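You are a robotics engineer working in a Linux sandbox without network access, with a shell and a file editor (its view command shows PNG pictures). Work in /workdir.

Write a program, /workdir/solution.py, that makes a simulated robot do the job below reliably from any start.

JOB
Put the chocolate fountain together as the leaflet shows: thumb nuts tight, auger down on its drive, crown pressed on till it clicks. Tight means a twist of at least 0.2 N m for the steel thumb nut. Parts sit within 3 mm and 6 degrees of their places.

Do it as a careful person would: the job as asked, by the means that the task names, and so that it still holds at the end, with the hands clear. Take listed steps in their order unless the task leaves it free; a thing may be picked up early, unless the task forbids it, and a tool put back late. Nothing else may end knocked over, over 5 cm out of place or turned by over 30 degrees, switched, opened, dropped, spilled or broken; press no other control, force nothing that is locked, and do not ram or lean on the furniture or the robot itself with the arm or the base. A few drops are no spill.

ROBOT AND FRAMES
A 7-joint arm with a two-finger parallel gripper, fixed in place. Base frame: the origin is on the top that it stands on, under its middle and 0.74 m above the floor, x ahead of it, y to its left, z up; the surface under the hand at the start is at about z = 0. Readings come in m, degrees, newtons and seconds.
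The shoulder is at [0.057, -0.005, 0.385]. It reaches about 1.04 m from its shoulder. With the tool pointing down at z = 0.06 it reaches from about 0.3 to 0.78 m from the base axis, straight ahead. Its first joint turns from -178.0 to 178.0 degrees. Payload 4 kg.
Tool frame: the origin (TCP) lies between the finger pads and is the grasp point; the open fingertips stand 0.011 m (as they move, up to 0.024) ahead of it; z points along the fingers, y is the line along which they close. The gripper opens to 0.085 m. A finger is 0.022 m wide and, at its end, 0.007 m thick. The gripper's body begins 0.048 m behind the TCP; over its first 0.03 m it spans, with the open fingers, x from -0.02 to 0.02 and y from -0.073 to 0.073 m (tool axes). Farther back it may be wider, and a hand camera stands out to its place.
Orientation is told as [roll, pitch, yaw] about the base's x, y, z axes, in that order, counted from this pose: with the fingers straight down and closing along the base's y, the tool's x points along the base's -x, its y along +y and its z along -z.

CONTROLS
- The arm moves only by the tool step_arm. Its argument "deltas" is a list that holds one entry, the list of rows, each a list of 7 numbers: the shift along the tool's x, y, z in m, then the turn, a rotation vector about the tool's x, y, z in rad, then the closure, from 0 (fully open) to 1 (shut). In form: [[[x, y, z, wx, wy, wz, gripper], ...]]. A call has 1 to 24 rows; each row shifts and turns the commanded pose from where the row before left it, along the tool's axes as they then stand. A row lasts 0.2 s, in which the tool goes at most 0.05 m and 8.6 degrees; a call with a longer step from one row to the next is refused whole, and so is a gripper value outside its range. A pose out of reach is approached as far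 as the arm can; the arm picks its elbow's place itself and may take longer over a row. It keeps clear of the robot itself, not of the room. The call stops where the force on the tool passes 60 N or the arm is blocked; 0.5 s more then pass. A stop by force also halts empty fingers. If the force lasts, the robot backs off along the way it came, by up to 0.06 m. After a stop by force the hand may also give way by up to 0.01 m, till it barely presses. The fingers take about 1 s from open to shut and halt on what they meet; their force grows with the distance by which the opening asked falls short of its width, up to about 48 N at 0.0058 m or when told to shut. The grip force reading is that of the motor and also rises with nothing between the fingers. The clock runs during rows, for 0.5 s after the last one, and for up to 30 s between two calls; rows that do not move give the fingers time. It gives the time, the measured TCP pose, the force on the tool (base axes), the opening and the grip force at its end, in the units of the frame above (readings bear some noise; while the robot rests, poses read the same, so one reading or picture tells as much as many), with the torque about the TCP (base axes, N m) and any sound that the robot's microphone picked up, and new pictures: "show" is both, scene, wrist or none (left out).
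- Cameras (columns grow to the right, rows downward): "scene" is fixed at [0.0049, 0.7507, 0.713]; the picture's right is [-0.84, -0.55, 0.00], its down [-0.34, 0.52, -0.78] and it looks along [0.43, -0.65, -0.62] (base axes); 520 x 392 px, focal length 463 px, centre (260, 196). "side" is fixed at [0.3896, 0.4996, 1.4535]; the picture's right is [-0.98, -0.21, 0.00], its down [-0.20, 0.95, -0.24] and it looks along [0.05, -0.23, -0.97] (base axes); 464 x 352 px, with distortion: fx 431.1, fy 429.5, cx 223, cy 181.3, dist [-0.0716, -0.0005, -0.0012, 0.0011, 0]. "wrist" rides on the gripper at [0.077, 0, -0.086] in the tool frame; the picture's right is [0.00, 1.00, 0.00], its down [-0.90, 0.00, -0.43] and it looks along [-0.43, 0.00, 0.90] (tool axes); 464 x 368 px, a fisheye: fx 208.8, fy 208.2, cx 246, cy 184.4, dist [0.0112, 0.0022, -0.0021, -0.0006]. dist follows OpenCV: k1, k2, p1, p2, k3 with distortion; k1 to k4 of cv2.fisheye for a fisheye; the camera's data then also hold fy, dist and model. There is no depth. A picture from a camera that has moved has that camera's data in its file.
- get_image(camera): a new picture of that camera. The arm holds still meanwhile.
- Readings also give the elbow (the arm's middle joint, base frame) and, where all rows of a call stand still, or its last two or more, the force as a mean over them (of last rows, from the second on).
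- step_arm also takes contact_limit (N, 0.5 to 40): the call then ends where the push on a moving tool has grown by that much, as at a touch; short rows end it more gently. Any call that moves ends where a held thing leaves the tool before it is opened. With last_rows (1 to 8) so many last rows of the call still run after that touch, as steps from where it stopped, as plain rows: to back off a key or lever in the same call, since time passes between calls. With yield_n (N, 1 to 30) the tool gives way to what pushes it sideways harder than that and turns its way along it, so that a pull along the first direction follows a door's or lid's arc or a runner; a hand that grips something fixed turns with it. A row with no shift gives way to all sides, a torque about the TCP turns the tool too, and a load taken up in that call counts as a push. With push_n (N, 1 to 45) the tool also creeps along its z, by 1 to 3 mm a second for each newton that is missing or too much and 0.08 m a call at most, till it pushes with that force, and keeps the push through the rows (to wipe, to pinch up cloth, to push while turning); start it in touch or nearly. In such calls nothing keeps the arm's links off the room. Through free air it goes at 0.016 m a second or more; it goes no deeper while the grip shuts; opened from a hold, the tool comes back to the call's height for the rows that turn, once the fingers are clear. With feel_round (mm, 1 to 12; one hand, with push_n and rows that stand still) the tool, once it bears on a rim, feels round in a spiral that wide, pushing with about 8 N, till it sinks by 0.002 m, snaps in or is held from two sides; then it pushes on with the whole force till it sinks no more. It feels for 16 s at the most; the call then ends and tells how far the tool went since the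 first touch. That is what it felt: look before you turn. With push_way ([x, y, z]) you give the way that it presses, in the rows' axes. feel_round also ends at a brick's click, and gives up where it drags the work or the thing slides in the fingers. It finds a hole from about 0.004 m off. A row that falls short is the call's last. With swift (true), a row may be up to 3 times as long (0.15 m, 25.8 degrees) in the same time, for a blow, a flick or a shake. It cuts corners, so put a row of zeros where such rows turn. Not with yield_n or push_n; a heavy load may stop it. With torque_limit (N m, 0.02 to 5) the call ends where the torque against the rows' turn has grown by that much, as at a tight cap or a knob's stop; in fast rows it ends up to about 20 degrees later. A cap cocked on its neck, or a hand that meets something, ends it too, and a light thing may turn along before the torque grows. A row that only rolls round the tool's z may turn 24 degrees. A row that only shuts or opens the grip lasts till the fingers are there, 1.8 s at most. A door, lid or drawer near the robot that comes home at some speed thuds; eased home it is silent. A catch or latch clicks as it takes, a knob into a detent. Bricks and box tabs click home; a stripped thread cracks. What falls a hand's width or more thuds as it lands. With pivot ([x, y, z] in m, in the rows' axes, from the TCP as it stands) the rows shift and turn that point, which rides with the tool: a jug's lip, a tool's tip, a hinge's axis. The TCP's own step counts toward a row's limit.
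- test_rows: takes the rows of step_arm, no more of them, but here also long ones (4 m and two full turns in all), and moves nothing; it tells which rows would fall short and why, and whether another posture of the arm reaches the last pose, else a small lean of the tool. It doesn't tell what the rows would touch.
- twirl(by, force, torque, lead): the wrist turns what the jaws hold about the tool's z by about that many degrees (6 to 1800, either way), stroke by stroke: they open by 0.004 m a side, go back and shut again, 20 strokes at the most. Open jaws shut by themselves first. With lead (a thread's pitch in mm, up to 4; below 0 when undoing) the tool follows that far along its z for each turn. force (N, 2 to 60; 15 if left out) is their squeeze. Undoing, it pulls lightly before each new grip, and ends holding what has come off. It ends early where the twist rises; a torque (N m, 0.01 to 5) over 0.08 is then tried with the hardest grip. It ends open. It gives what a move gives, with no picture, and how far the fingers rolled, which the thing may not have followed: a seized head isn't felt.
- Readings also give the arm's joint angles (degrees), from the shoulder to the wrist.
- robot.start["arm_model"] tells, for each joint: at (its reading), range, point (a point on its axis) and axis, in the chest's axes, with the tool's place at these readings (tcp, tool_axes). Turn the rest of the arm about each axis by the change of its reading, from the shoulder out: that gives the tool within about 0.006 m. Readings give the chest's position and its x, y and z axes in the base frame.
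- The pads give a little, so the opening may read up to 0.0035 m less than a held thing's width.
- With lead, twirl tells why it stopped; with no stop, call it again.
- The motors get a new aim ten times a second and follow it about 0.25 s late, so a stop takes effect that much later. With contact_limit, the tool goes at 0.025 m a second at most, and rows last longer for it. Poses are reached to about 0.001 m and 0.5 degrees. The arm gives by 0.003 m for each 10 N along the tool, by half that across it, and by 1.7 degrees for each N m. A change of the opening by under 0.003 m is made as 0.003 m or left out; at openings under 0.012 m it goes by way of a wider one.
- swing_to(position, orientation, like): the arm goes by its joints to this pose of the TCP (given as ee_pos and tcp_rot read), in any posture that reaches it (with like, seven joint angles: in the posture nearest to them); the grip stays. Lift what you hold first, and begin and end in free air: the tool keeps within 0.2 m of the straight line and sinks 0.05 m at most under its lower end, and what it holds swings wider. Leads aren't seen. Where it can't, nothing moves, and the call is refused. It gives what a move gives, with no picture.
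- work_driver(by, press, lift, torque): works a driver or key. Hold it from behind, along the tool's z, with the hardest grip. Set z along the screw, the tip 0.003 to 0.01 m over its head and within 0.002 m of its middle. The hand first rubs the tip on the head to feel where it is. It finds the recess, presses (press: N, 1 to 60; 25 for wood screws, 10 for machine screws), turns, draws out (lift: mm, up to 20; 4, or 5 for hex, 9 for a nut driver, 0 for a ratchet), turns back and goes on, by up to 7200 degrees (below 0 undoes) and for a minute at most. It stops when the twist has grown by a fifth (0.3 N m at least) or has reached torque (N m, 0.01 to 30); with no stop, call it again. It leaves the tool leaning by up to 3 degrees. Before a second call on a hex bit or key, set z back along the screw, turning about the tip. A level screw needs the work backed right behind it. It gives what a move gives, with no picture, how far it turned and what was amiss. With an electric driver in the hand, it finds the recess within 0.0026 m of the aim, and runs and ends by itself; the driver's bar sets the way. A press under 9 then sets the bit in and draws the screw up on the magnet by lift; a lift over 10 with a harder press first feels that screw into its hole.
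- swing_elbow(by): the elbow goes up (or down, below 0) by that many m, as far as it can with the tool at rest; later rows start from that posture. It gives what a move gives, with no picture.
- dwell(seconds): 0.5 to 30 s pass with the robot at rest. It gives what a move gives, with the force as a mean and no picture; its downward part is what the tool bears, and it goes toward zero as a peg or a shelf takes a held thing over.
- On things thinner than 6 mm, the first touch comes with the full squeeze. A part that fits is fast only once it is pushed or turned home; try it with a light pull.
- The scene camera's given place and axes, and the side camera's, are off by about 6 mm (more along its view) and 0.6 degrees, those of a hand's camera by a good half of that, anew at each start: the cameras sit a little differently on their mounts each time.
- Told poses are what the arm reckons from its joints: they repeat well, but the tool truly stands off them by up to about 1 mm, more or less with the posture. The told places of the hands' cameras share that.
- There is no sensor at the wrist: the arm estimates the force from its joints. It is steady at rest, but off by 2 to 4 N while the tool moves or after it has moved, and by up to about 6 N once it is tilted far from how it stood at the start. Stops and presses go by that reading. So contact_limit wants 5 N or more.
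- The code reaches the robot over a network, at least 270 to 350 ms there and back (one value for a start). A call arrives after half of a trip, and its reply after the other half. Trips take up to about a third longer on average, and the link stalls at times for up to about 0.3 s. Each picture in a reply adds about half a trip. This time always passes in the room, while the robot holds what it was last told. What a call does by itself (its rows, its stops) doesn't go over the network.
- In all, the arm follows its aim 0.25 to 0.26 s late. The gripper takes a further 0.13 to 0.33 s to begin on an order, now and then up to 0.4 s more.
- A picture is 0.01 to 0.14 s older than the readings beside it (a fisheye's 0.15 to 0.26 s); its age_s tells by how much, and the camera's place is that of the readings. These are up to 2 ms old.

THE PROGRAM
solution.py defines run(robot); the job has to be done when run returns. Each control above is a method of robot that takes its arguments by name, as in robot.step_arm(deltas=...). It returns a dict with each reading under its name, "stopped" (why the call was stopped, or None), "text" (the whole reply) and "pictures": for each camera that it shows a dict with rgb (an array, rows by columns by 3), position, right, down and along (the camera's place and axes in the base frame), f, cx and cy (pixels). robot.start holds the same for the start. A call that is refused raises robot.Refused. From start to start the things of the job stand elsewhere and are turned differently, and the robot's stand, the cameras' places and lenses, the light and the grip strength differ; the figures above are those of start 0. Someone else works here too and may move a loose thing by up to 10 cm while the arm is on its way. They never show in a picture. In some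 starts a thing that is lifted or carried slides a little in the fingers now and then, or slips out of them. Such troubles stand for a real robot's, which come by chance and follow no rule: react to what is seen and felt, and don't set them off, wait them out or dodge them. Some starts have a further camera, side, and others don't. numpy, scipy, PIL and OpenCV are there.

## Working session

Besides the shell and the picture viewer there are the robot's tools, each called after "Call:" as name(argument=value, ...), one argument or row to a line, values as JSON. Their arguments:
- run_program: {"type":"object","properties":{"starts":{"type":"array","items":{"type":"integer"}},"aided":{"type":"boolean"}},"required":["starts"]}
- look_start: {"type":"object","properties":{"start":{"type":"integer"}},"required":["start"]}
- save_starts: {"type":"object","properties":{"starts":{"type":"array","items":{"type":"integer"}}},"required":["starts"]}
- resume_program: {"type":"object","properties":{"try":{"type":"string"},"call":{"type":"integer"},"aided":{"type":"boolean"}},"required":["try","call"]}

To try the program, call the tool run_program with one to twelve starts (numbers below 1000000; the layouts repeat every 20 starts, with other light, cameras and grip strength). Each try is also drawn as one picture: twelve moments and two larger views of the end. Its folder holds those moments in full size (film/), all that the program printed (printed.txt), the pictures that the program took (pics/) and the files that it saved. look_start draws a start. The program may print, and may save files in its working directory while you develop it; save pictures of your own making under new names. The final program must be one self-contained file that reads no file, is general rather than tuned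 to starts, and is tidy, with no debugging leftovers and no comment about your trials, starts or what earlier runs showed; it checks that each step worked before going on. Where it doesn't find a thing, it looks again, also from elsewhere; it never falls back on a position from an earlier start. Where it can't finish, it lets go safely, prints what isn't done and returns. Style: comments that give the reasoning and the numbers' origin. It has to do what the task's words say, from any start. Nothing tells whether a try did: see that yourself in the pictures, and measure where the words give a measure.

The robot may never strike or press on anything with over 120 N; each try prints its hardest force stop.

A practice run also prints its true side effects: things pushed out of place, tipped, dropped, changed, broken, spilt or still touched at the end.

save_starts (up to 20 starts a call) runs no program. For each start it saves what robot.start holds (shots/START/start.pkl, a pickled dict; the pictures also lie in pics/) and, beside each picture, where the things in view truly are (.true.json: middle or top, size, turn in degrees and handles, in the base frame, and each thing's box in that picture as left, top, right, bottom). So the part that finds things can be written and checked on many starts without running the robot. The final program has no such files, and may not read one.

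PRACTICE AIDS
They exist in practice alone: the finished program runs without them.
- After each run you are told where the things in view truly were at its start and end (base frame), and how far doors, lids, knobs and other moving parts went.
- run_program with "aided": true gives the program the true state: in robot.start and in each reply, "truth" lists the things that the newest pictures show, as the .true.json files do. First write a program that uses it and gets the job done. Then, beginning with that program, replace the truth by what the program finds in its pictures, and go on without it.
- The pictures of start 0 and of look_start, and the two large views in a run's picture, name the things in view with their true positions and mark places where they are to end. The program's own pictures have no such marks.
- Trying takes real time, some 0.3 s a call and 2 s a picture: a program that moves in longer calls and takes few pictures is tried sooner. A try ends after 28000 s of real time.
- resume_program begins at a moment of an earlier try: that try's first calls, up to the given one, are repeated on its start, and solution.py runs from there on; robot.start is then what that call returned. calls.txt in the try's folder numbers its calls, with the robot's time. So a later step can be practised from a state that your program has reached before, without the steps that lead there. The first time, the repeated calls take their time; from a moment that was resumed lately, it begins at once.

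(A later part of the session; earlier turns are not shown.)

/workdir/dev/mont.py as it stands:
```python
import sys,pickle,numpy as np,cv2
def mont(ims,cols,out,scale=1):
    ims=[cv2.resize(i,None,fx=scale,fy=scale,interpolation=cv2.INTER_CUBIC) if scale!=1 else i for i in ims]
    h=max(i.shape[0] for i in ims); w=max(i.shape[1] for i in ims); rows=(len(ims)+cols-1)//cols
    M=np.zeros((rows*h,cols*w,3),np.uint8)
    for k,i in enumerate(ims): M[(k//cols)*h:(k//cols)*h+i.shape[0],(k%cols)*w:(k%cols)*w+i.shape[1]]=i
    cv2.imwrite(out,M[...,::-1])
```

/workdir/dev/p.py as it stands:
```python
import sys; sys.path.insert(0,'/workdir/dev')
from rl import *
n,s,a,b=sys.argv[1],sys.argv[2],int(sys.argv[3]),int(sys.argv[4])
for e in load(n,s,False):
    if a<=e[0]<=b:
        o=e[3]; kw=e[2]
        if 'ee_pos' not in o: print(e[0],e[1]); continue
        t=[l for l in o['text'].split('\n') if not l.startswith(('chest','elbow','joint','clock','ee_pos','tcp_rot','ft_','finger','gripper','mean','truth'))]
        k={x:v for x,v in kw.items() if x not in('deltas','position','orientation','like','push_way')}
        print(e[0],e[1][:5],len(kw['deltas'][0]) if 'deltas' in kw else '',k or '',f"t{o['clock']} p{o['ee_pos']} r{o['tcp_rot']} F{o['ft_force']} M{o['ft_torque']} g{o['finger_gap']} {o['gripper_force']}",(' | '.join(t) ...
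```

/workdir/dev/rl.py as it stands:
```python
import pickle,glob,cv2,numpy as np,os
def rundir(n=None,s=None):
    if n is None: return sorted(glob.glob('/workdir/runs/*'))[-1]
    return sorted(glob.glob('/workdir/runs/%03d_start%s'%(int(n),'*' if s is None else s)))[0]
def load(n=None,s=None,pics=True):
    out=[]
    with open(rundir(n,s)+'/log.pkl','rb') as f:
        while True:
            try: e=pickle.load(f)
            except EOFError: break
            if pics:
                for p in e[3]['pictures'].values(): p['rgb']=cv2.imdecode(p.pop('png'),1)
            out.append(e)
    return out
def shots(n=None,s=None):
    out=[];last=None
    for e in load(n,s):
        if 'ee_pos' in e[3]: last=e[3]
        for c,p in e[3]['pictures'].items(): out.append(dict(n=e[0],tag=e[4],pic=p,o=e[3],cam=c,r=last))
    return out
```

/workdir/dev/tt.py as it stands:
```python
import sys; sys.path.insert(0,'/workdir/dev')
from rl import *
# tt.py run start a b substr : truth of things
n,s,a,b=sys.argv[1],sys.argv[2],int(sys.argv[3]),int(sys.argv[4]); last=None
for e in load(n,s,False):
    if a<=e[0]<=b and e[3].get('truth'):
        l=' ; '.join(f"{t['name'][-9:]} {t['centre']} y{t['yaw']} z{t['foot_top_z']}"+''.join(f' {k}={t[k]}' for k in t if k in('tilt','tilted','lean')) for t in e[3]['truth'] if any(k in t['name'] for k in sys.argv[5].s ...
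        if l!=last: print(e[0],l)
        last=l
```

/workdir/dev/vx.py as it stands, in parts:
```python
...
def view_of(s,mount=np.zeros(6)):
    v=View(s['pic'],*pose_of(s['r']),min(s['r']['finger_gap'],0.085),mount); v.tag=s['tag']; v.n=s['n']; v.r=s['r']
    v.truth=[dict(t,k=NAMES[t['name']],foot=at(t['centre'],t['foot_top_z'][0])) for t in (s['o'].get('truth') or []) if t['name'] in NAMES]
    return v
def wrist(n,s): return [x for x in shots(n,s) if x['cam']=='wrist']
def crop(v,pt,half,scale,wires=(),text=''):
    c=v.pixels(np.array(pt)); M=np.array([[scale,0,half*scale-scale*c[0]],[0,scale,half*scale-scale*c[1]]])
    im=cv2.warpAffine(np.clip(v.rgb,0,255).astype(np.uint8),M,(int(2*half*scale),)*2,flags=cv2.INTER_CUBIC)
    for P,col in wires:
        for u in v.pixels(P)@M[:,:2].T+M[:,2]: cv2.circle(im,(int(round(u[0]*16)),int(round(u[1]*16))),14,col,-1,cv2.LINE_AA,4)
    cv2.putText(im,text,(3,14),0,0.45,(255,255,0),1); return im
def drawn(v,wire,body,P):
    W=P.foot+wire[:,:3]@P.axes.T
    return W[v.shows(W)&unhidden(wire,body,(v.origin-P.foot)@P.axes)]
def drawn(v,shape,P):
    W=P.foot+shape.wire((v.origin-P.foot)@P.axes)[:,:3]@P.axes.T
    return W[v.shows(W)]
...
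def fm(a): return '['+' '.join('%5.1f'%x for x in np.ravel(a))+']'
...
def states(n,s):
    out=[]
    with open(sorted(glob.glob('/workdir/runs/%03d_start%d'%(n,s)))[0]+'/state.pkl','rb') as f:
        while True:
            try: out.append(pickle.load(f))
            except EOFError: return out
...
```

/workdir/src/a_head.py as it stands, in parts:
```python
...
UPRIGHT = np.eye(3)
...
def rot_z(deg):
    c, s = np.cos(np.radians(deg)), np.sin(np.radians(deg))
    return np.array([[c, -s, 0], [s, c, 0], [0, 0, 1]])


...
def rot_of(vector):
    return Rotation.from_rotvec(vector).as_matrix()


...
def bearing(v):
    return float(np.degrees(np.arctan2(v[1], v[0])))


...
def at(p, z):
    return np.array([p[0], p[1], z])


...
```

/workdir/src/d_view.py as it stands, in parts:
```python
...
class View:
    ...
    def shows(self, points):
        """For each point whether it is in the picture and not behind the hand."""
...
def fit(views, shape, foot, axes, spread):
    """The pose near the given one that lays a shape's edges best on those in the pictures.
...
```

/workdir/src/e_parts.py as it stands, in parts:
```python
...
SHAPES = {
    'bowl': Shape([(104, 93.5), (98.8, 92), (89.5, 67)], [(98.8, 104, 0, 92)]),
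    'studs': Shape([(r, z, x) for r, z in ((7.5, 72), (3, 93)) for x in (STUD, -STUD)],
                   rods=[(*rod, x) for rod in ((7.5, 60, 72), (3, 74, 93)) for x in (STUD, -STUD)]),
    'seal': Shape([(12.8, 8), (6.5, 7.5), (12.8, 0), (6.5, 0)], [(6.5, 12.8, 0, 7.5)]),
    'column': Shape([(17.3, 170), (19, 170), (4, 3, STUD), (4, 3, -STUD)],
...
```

```bash
cd /workdir && python3 dev/p.py 23 51 133 142 80 | cut -c1-250; python3 dev/p.py 20 51 180 186 30 | cut -c1-200;  python3 dev/p.py 20 52 88 93 30 | cut -c1-200; python3 dev/p.py 22 44 46 51 30 | cut -c1-200
```

```text
133 step_ 10 {'contact_limit': 10} t269.8 p[0.0704, 0.4242, 0.0591] r[0.1, 38.9, -89.9] F[1.5, -1.0, -0.9] M[0.06, 0.54, 0.06] g0.0269 47.9 
134 step_ 1  t271.2 p[0.0706, 0.4243, 0.0592] r[0.1, 38.9, -89.9] F[0.7, -1.2, -0.7] M[0.08, 0.59, -0.05] g0.0374 0.2 
135 step_ 1  t272.5 p[0.0706, 0.4242, 0.0591] r[0.1, 38.8, -89.9] F[0.7, -1.2, -0.8] M[0.08, 0.59, -0.05] g0.0416 0.1 
136 step_ 5  t274.2 p[0.0704, 0.4182, 0.0671] r[0.1, 38.8, -89.9] F[1.7, -2.1, -1.0] M[0.21, 0.5, -0.09] g0.0416 0.1 out of reach, approached as far as the arm can: row 1 (row 1: joint 4 at its end
137 step_ 5  t276.2 p[0.0706, 0.4185, 0.072] r[0.1, 38.8, -89.9] F[0.6, -0.6, -1.6] M[0.0, 0.48, -0.15] g0.0416 0.1 out of reach, approached as far as the arm can: row 1 (row 1: joint 4 at its end
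138 swing   t280.4 p[0.2307, 0.3763, 0.0768] r[3.8, 30.3, -177.7] F[0.6, -1.1, -2.0] M[0.13, 0.16, -0.08] g0.0416 0.0 
139 swing   t284.5 p[0.074, 0.4596, 0.2197] r[-0.1, 10.1, 81.0] F[0.2, 0.5, -0.1] M[-0.15, -0.09, -0.06] g0.0416 0.1 
140 get_image
141 swing   t288.9 p[0.0514, 0.4493, 0.2189] r[0.2, 9.9, 150.7] F[0.4, 0.2, 0.3] M[-0.07, 0.22, 0.07] g0.0416 0.0 
142 get_image
180 step_ 5  t442.6 p[0.4952, 0.3436, 0.1618] r[0.0, -20.1, 144.8] F[1.1, 0.3, 0.4] M[-0.25, 0.35, -0.23] g0.0357 0.1 
181 step_ 1  t444.9 p[0.495, 0.3437, 0.1617] r[-0.3, -20.1, 145.0] F[0.8, 0.4, -0.7] M[-0.19, 0.31, -0.13] g0.0497 0.1 
182 step_ 5  t446.9 p[0.4947, 0.3432, 0.312] r[-0.3, -20.0, 145.0] F[0.5, -0.1, -1.4] M[-0.03, 0.23, -0.2] g0.0497 0.0 
183 swing   t449.9 p[0.0761, 0.444, 0.2087] r[0.1, -20.0, -165.0] F[-0.2, 0.5, 0.2] M[0.03, 0.06, 0.09] g0.0497 0.2 
184 step_ 3  t451.4 p[0.0764, 0.4441, 0.1083] r[0.1, -20.2, -165.1] F[0.1, 0.8, 0.1] M[-0.09, 0.06, -0.04] g0.0497 0.1 
185 get_image
186 swing   t456.4 p[0.1527, 0.7139, 0.2346] r[-33.7, -28.4, 137.1] F[-0.2, -1.4, -1.6] M[0.04, 0.37, -0.09] g0.0497 0.1 
88 swing   t184.2 p[0.0444, 0.4726, 0.1374] r[0.1, -19.9, -135.1] F[-0.1, 1.0, 1.2] M[-0.07, -0.02, -0.06] g0.0504 0.0 
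89 step_ 1  t185.2 p[0.0442, 0.4729, 0.108] r[0.1, -20.0, -135.1] F[0.1, 0.7, 0.2] M[-0.14, 0.06, -0.04] g0.0504 0.0 
90 get_image
91 step_ 1  t187.0 p[0.0449, 0.4726, 0.0878] r[0.1, -20.0, -135.1] F[0.1, -0.2, 0.6] M[0.25, 0.06, 0.02] g0.0504 0.0 
92 step_ 8 {'contact_limit': 10} t189.5 p[0.0452, 0.4725, 0.0478] r[0.1, -20.0, -135.1] F[0.9, -0.4, 0.1] M[-0.08, 0.2, -0.07] g0.0504 0.0 
93 get_image
46 swing   t134.4 p[0.3767, 0.3529, 0.1376] r[0.1, -0.2, -30.0] F[0.9, -1.1, 0.4] M[0.14, -0.05, -0.05] g0.0504 0.0 
47 step_ 1  t135.4 p[0.3771, 0.3531, 0.1076] r[0.0, -0.1, -30.0] F[0.0, -1.2, 1.5] M[0.06, -0.07, -0.07] g0.0504 0.0 
48 get_image
49 step_ 1  t136.9 p[0.3774, 0.3531, 0.0871] r[0.1, -0.1, -30.1] F[0.2, 0.2, 0.7] M[-0.14, 0.07, -0.01] g0.0504 0.0 
50 step_ 9 {'contact_limit': 10} t139.6 p[0.3776, 0.3525, 0.0474] r[0.1, -0.1, -30.0] F[-0.3, 0.4, 0.9] M[-0.27, -0.03, 0.09] g0.0504 0.1 
51 get_image
```

View /workdir/runs/023_start51/film.png

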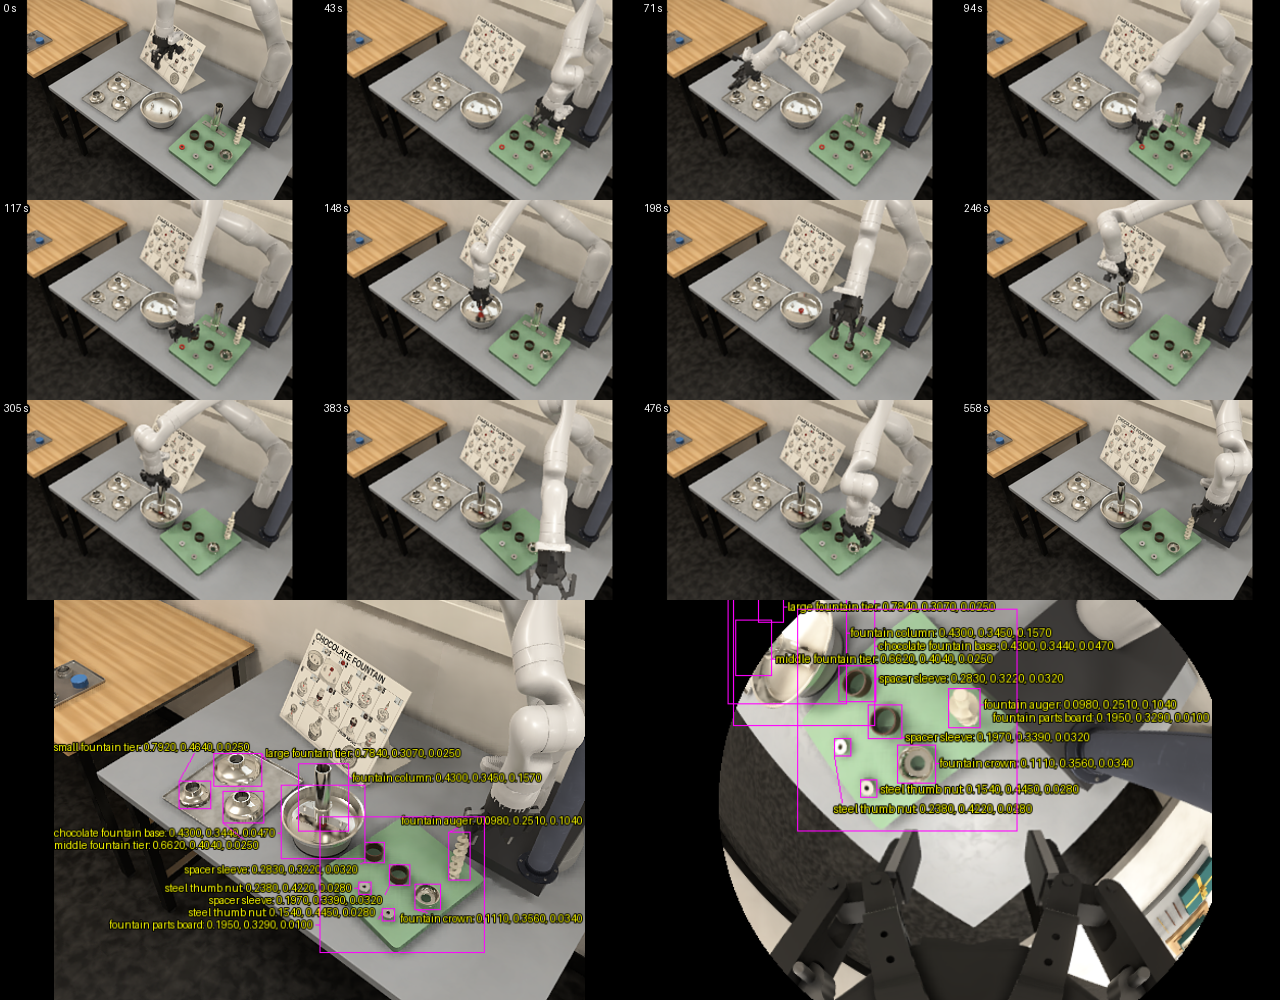

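```bash
cd /workdir
cat > dev/t1.py <<'E'
from vx import *
def truth_lying(v,k):
    return [t for t in v.truth if t['k']==k and t.get('tilt',0)>45]
ims=[]
for run,s,ns in ((23,40,(251,253,255,257)),(23,46,(265,268,278,283,286,298,300,302,304))):
    mount=states(run,s)[-1][3]
    V=[view_of(x,mount) for x in wrist(run,s) if x['n'] in ns]
    for v in V:
        T=truth_lying(v,'nut')
        if not T: continue
        t=T[0]; c=np.array(t['centre']); best=None
        if v is V[0]: print(t)
        for yaw in range(0,360,15):
            ax=rot_z(yaw)@rot_of([np.radians(t['tilt'] if t['tilt']>150 else 90),0,0]); f=c-ax[:,2]*.0075
            P=fit([v],SHAPES['nut'],f,ax,(1,.3,1,0,5,0)) if t['tilt']<150 or yaw==0 else None
            if P and(best is None or P.score>best.score): best=P
        d=np.linalg.norm(v.origin-c)
        print(s,v.n,t['tilt'],t['centre'],'%.2f d %.2f'%(best.score,d),fm(best.axes[:,2]))
        h=int(4.5/d); sc=130/h
        ims+= [crop(v,c,h,sc,(),str(v.n)),crop(v,c,h,sc,[(drawn(v,SHAPES['nut'],best),(255,0,0))])]
ims=[cv2.resize(i,(260,260)) for i in ims]
mont(ims,6,'/workdir/v/a.png')
E
cd dev && python3 t1.py | cut -c1-400
```

```text
{'name': 'steel thumb nut', 'centre': [0.312, 0.348, 0.033], 'size': [0.027, 0.027, 0.015], 'yaw': 60.0, 'tilt': 90, 'foot_top_z': [0.015, 0.05], 'k': 'nut', 'foot': array([0.312, 0.348, 0.015])}
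40 251 90 [0.312, 0.348, 0.033] 0.32 d 0.28 [ -0.9   0.5   0.0]
40 253 90 [0.312, 0.348, 0.033] 0.28 d 0.29 [ -0.8  -0.5   0.0]
40 255 90 [0.312, 0.348, 0.033] 0.21 d 0.44 [  0.5  -0.8   0.0]
40 257 90 [0.312, 0.348, 0.033] 0.20 d 0.43 [ -0.4  -0.9   0.0]
{'name': 'steel thumb nut', 'centre': [0.318, 0.356, 0.028], 'size': [0.027, 0.027, 0.015], 'yaw': -14.0, 'tilt': 180, 'foot_top_z': [0.02, 0.035], 'k': 'nut', 'foot': array([0.318, 0.356, 0.02 ])}
46 265 180 [0.318, 0.356, 0.028] 0.54 d 0.17 [ -0.0  -0.0  -1.0]
46 268 180 [0.318, 0.356, 0.028] 0.62 d 0.13 [ -0.0  -0.0  -1.0]
46 278 180 [0.318, 0.356, 0.028] 0.59 d 0.17 [ -0.0  -0.0  -1.0]
46 283 180 [0.318, 0.356, 0.028] 0.62 d 0.15 [  0.0  -0.0  -1.0]
46 286 180 [0.318, 0.356, 0.028] 0.37 d 0.13 [  0.0  -0.0  -1.0]
46 302 90 [0.313, 0.36, 0.033] 0.22 d 0.43 [ -0.9   0.5   0.0]
46 304 90 [0.313, 0.36, 0.033] 0.20 d 0.43 [  1.0  -0.1   0.0]
```

View /workdir/v/a.png

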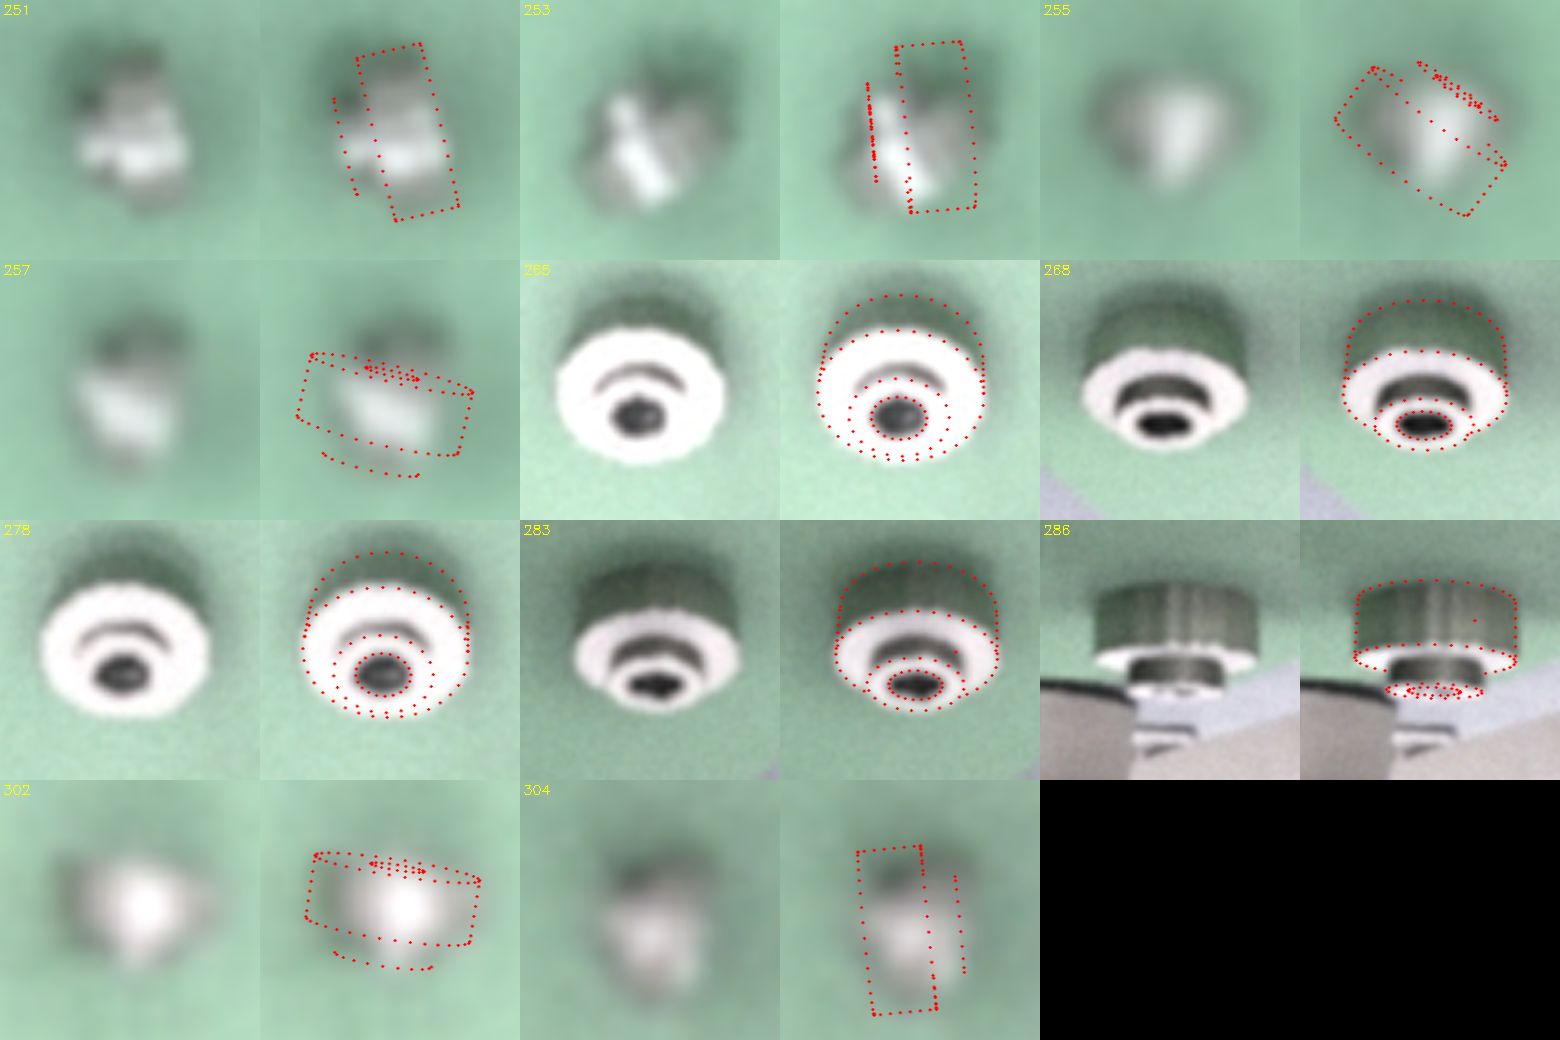

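```bash
cd /workdir && grep -E '^(5[0-9]|6[0-9]|7[0-9]|8[0-9]|9[0-9]) ' runs/023_start45/dbg.txt | cut -c1-120; python3 dev/tt.py 23 45 55 112 seal,column | cut -c1-200 | awk 'NR%2==1' | tail -22; grep -E 'found|there column' runs/022_start21/dbg.txt | head; for s in 40 46 51; do grep press runs/023_start$s/dbg.txt | tail -1; done; for d in runs/02[02]_*; do grep -B0 press $d/dbg.txt | grep 'False' | awk '$1<80' | tail -1 | cut -c1-60; done
```

```text
51 there seal [0.2 0.3 -0.0] 0.71
58 hold seal [0.1 0.3 -0.6] 0.3 tilt 1.6 s 0.49/0.53
58 base [0.2 -0.0] 0.61
60 hold seal [-0.5 0.6 -0.5] 0.8 tilt 3.4 s 0.44/0.53
62 enter seal [0.0 0.0] stop 75.4 [-0.6 1.0 5.8]
63 down seal stop 7.4 [0.6 0.6 1.2]
70 press 14 7.1 [-1.7 1.0 13.2] 0.0161 False
71 press 20 7.1 [-3.2 0.5 20.1] 0.0163 False
72 press 26 7.0 [-4.7 0.4 27.1] 0.0163 False
73 press 32 7.0 [-4.5 0.1 31.3] 0.0163 False
74 press 38 6.9 [-5.9 -0.3 38.1] 0.0168 False
75 press 45 6.9 [-7.4 -0.4 44.8] 0.0168 False
77 TROUBLE it does not go home
83 base moved [0.0 -0.1] turn -0.2 0.54
87 seen seal [0.6 -0.0 4.3] 0.53
92 press 14 1.8 [-1.5 2.7 11.8] 0.0161 False
93 press 20 0.0 [-2.9 2.3 18.5] 0.0163 False
98 seen seal [0.6 0.6 0.9] 0.50
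98 == column 209.8
55 haft seal [0.394, 0.286, 0.114] y142.0 z[0.11, 0.118] tilt=0 ; in column [0.212, 0.2, 0.105] y128.0 z[0.02, 0.19] tilt=0
57 haft seal [0.471, 0.09, 0.114] y112.0 z[0.11, 0.118] tilt=0 ; in column [0.212, 0.2, 0.105] y128.0 z[0.02, 0.19] tilt=0
61 haft seal [0.471, 0.089, 0.09] y112.0 z[0.086, 0.094] tilt=0 ; in column [0.212, 0.2, 0.105] y128.0 z[0.02, 0.19] tilt=0
63 haft seal [0.472, 0.09, 0.071] y112.0 z[0.067, 0.075] tilt=0 ; in column [0.212, 0.2, 0.105] y128.0 z[0.02, 0.19] tilt=0
76 haft seal [0.472, 0.09, 0.068] y112.0 z[0.064, 0.072] tilt=0 ; in column [0.212, 0.2, 0.105] y128.0 z[0.02, 0.19] tilt=0
93 haft seal [0.472, 0.09, 0.064] y112.0 z[0.06, 0.068] tilt=0 ; in column [0.212, 0.2, 0.105] y128.0 z[0.02, 0.19] tilt=0
107 haft seal [0.472, 0.09, 0.064] y112.0 z[0.06, 0.068] tilt=0 ; in column [0.212, 0.2, 0.165] y128.0 z[0.08, 0.25] tilt=0
111 haft seal [0.472, 0.09, 0.064] y112.0 z[0.06, 0.068] tilt=0 ; in column [0.154, 0.151, 0.088] y126.0 z[0.012, 0.165] tilt=51
20 found sleeve 2 [184.9 320.6 20.0] [0.0 0.0 1.0] 0.32
24 found column [183.9 256.0 44.5] [0.9 0.5 -0.0] 0.36
74 there column [-0.3 1.9 -0.1] 0.49
77 there column [-0.3 -0.3 -0.2] 0.43
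73 press 20 0.2 [-4.5 -2.6 21.1] 0.0168 False
73 press 20 0.1 [-3.5 -1.3 19.7] 0.0168 False
73 press 20 0.1 [-3.4 -6.0 19.1] 0.0161 False
56 press 20 0.1 [-5.7 -1.3 20.7] 0.0168 False
66 press 20 0.1 [-4.7 -2.3 19.8] 0.016 False
70 press 14 -0.1 [-2.7 -0.2 12.5] 0.0164 False
55 press 20 -0.1 [-3.6 -1.1 20.4] 0.0168 False
56 press 20 0.2 [-2.3 -1.6 19.5] 0.0168 False
56 press 20 0.0 [-6.3 -0.8 19.8] 0.016 False
55 press 20 0.5 [-0.2 2.0 18.9] 0.0164 False
55 press 20 0.1 [-5.5 1.0 20.2] 0.0161 False
56 press 20 0.2 [-6.2 -5.5 21.2] 0.0168 False
57 press 26 0.1 [-5.8 -5.8 25.0] 0.0164 False
61 press 38 0.3 [-0.9 -1.0 1.4] 0.0156 False
64 press 14 0.1 [-5.4 -2.3 13.4] 0.0161 False
54 press 14 0.2 [0.2 -0.4 13.5] 0.0156 False
55 press 20 0.2 [-3.6 2.9 19.9] 0.0157 Falsegrep: runs/020_start42/dbg.txt: No such file or directory
```

```bash
cd /workdir && python3 dev/tt.py 23 45 62 93 seal | cut -c1-100; python3 dev/p.py 23 45 66 70 20 | cut -c1-200;  python3 dev/p.py 23 45 90 93 20 | cut -c1-200; cat > dev/t1.py <<'E'
from vx import *
ims=[]
for run,s in ((23,45),(23,40),(23,46)):
    st=states(run,s); mount=st[-1][3]; b=st[-1][2]['bowl']
    V=[view_of(x,mount) for x in wrist(run,s) if x['n']<st[1][0]+1]
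    c=at(b[0],.072)
    V=[v for v in V if np.linalg.norm(v.origin-c)<.21 and v.shows(c[None])[0]]
    for v in V[:6]:
        d=np.linalg.norm(v.origin-c); h=int(4.5/d)
        ims.append(cv2.resize(crop(v,c,h,130/h,(),'%d %d'%(s,v.n)),(260,260)))
    print(s,bearing(b[1][:,0]))
mont(ims,6,'/workdir/v/a.png')
E
cd dev; python3 t1.py
```

```text
62 haft seal [0.471, 0.089, 0.08] y112.0 z[0.075, 0.084] tilt=0
63 haft seal [0.472, 0.09, 0.071] y112.0 z[0.067, 0.075] tilt=0
75 haft seal [0.472, 0.09, 0.071] y112.0 z[0.067, 0.075] tilt=1
76 haft seal [0.472, 0.09, 0.068] y112.0 z[0.064, 0.072] tilt=0
92 haft seal [0.472, 0.09, 0.066] y112.0 z[0.062, 0.07] tilt=1
93 haft seal [0.472, 0.09, 0.064] y112.0 z[0.06, 0.068] tilt=0
66 step_ 1  t135.7 p[0.471, 0.089, 0.1547] r[0.0, -0.1, 44.9] F[1.0, 0.2, -0.2] M[0.11, 0.03, 0.0] g0.0161 0.1 
67 swing   t137.0 p[0.4716, 0.0898, 0.1419] r[0.0, -0.1, 44.9] F[1.1, 0.4, 1.9] M[0.11, -0.19, 0.03] g0.0161 0.1 
68 step_ 6 {'contact_limit': 12} t139.0 p[0.4715, 0.0895, 0.1137] r[0.0, -0.1, 44.9] F[1.8, 1.5, 1.7] M[-0.2, 0.09, -0.06] g0.0161 0.1 
69 step_ 14 {'contact_limit': 7} t142.0 p[0.4713, 0.089, 0.0993] r[0.0, -0.1, 44.9] F[1.2, 1.2, 1.9] M[-0.06, 0.1, 0.02] g0.0161 0.0 stopped in row 11: t
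70 step_ 8 {'push_n': 14} t144.5 p[0.4715, 0.0892, 0.0991] r[0.0, -0.1, 44.9] F[-1.7, 1.0, 13.2] M[-0.1, 0.19, 0.02] g0.0161 0.4 
90 step_ 6 {'contact_limit': 12} t195.8 p[0.471, 0.0894, 0.114] r[0.1, 0.1, -60.0] F[0.2, 0.5, 1.4] M[0.1, -0.15, 0.16] g0.0161 0.2 
91 step_ 14 {'contact_limit': 7} t199.1 p[0.4717, 0.0899, 0.0964] r[0.1, 0.1, -60.0] F[1.1, 1.6, 1.5] M[-0.12, 0.22, 0.04] g0.0161 0.1 stopped in row 12: t
92 step_ 8 {'push_n': 14} t201.5 p[0.4719, 0.0899, 0.0938] r[0.2, 0.1, -59.9] F[-1.5, 2.7, 11.8] M[-0.15, 0.18, -0.02] g0.0161 0.8 
93 step_ 8 {'push_n': 20} t204.0 p[0.472, 0.0901, 0.092] r[0.1, 0.1, -59.9] F[-2.9, 2.3, 18.5] M[-0.31, 0.35, -0.04] g0.0163 0.5 
45 59.11172745203497
40 -53.4464133077189
46 32.89845780350248
```

View /workdir/v/a.png

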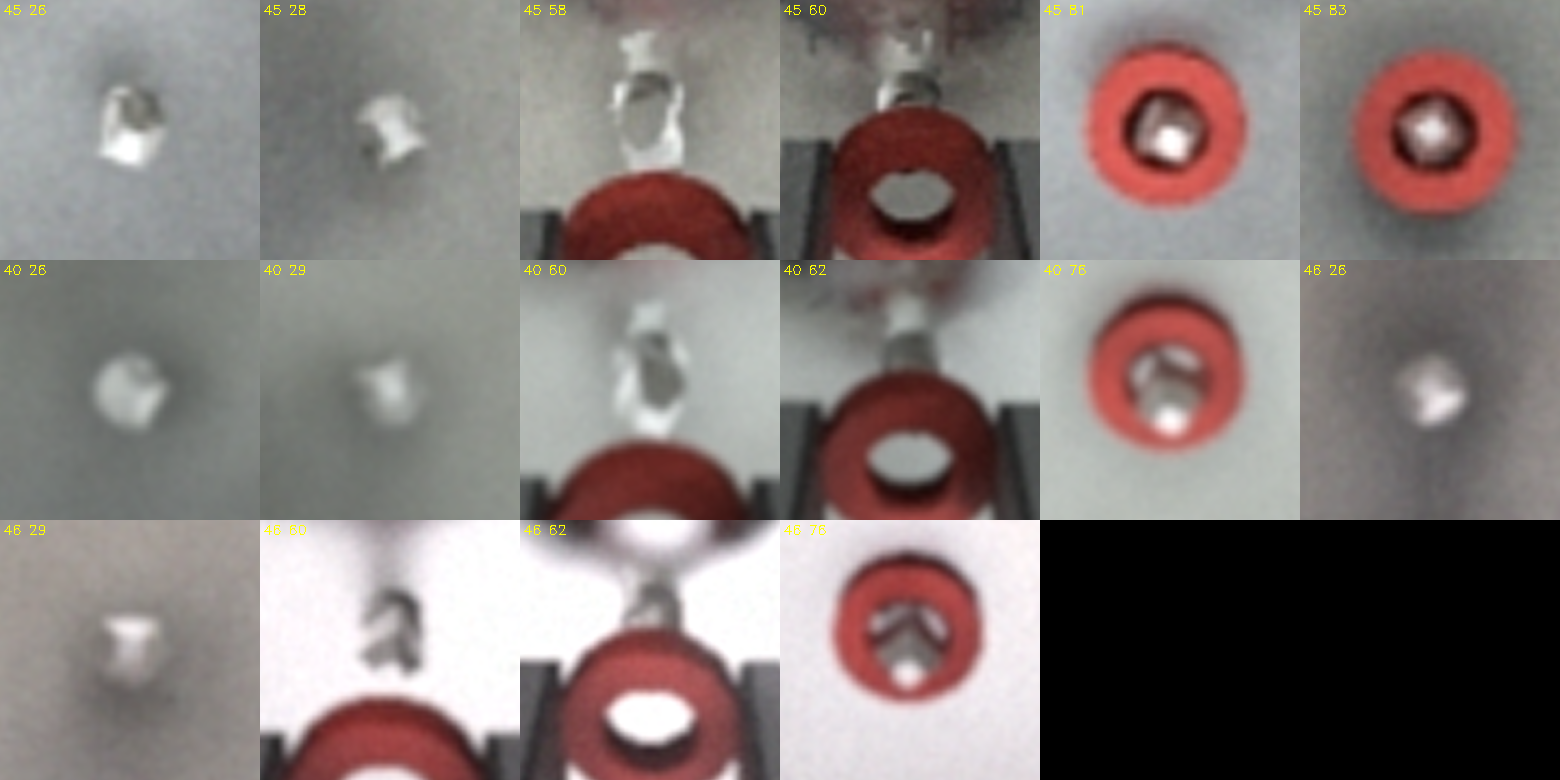

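```bash
cd /workdir; python3 dev/p.py 23 45 75 76 300 | cut -c1-500; cat > dev/t1.py <<'E'
from vx import *
for run,s in ((22,42),(22,44),(22,50)):
    st=states(run,s); mount=st[-1][3]
    dbg=[l.split() for l in open(f'/workdir/runs/{run:03d}_start{s}/dbg.txt')]
    W={x['n']:x for x in wrist(run,s)}
    seen=set()
    for l in dbg:
        if l[1]=='hold' or l[1]=='seen':
            n=int(l[0]); x=W[n]; key=(l[1],x['tag'])
            if key in seen: continue
            seen.add(key)
            v=view_of(x,mount); b=[q for q in st if q[0]<=n][-1][2]['bowl']
            out=[]
            for d in ((0,0),(.02,0),(0,.03),(-.03,.03),(-.02,-.02)):
                P=fit([v],SHAPES['bowl'],b[0]+[*d,0],UPRIGHT,(1,1,0,0,0,0))
                T=fit([v],SHAPES['tube'],at(b[0],.072)+[*d,0],UPRIGHT,(1,1,0,0,0,0))
                out.append((P.score,T.score))
            o=np.array(out); print(s,l[1],x['tag'].ljust(9),'bowl %.2f (%.2f) tube %.2f (%.2f)'%(o[0,0],o[1:,0].max(),o[0,1],o[1:,1].max()))
E
cd dev; python3 t1.py
```

```text
75 step_ 8 {'push_n': 45} t156.9 p[0.4718, 0.0889, 0.0989] r[0.4, -0.2, 44.8] F[-7.4, -0.4, 44.8] M[-0.06, 0.59, 0.03] g0.0168 4.0 
76 step_ 5  t158.8 p[0.4706, 0.0909, 0.1329] r[-0.3, 0.1, 45.3] F[2.3, 0.7, -0.5] M[-0.08, 0.12, -0.11] g0.0161 0.1 
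42 hold seal      bowl 0.65 (0.18) tube 0.00 (0.13)
42 seen seal      bowl 0.66 (0.16) tube 0.03 (0.05)
42 hold column    bowl 0.52 (0.13) tube 0.14 (0.22)
42 seen column    bowl 0.59 (0.17) tube 0.35 (0.10)
42 hold nut 1     bowl 0.56 (0.15) tube 0.10 (0.16)
42 hold nut 2     bowl 0.53 (0.12) tube 0.05 (0.08)
42 hold auger     bowl 0.39 (0.12) tube 0.17 (0.13)
42 seen auger     bowl 0.53 (0.14) tube 0.29 (0.10)
42 hold large     bowl 0.16 (0.07) tube 0.20 (0.13)
42 hold sleeve 1  bowl 0.15 (0.16) tube 0.30 (0.18)
42 hold middle    bowl 0.15 (0.09) tube 0.21 (0.17)
42 hold sleeve 2  bowl 0.15 (0.23) tube 0.26 (0.13)
42 hold small     bowl 0.30 (0.18) tube 0.31 (0.05)
42 hold crown     bowl 0.47 (0.16) tube 0.18 (0.18)
42 seen crown     bowl 0.45 (0.18) tube 0.13 (0.17)
44 hold seal      bowl 0.52 (0.14) tube 0.00 (0.06)
44 seen seal      bowl 0.51 (0.15) tube 0.02 (0.05)
44 hold column    bowl 0.44 (0.13) tube 0.14 (0.08)
44 seen column    bowl 0.41 (0.11) tube 0.28 (0.08)
44 hold nut 1     bowl 0.58 (0.10) tube 0.07 (0.15)
44 hold nut 2     bowl 0.44 (0.10) tube 0.05 (0.15)
44 hold auger     bowl 0.37 (0.10) tube 0.16 (0.17)
44 seen auger     bowl 0.44 (0.14) tube 0.29 (0.12)
44 hold large     bowl 0.15 (0.09) tube 0.18 (0.06)
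44 hold sleeve 1  bowl 0.15 (0.15) tube 0.28 (0.16)
44 hold middle    bowl 0.17 (0.12) tube 0.19 (0.17)
44 hold sleeve 2  bowl 0.18 (0.17) tube 0.26 (0.12)
44 hold small     bowl 0.21 (0.16) tube 0.30 (0.06)
44 hold crown     bowl 0.42 (0.17) tube 0.26 (0.11)
44 seen crown     bowl 0.45 (0.14) tube 0.06 (0.07)
50 hold seal      bowl 0.55 (0.15) tube 0.00 (0.13)
50 seen seal      bowl 0.57 (0.14) tube 0.04 (0.07)
50 hold column    bowl 0.54 (0.16) tube 0.18 (0.12)
50 seen column    bowl 0.59 (0.17) tube 0.31 (0.11)
50 hold nut 1     bowl 0.46 (0.12) tube 0.15 (0.14)
50 hold nut 2     bowl 0.52 (0.13) tube 0.04 (0.09)
50 hold auger     bowl 0.45 (0.20) tube 0.26 (0.13)
50 seen auger     bowl 0.52 (0.15) tube 0.25 (0.18)
50 hold large     bowl 0.14 (0.09) tube 0.22 (0.09)
50 hold sleeve 1  bowl 0.14 (0.13) tube 0.25 (0.13)
50 hold middle    bowl 0.20 (0.11) tube 0.19 (0.16)
50 hold sleeve 2  bowl 0.11 (0.18) tube 0.28 (0.15)
50 hold small     bowl 0.34 (0.17) tube 0.30 (0.15)
50 hold crown     bowl 0.42 (0.17) tube 0.16 (0.10)
50 seen crown     bowl 0.39 (0.15) tube 0.11 (0.08)
```

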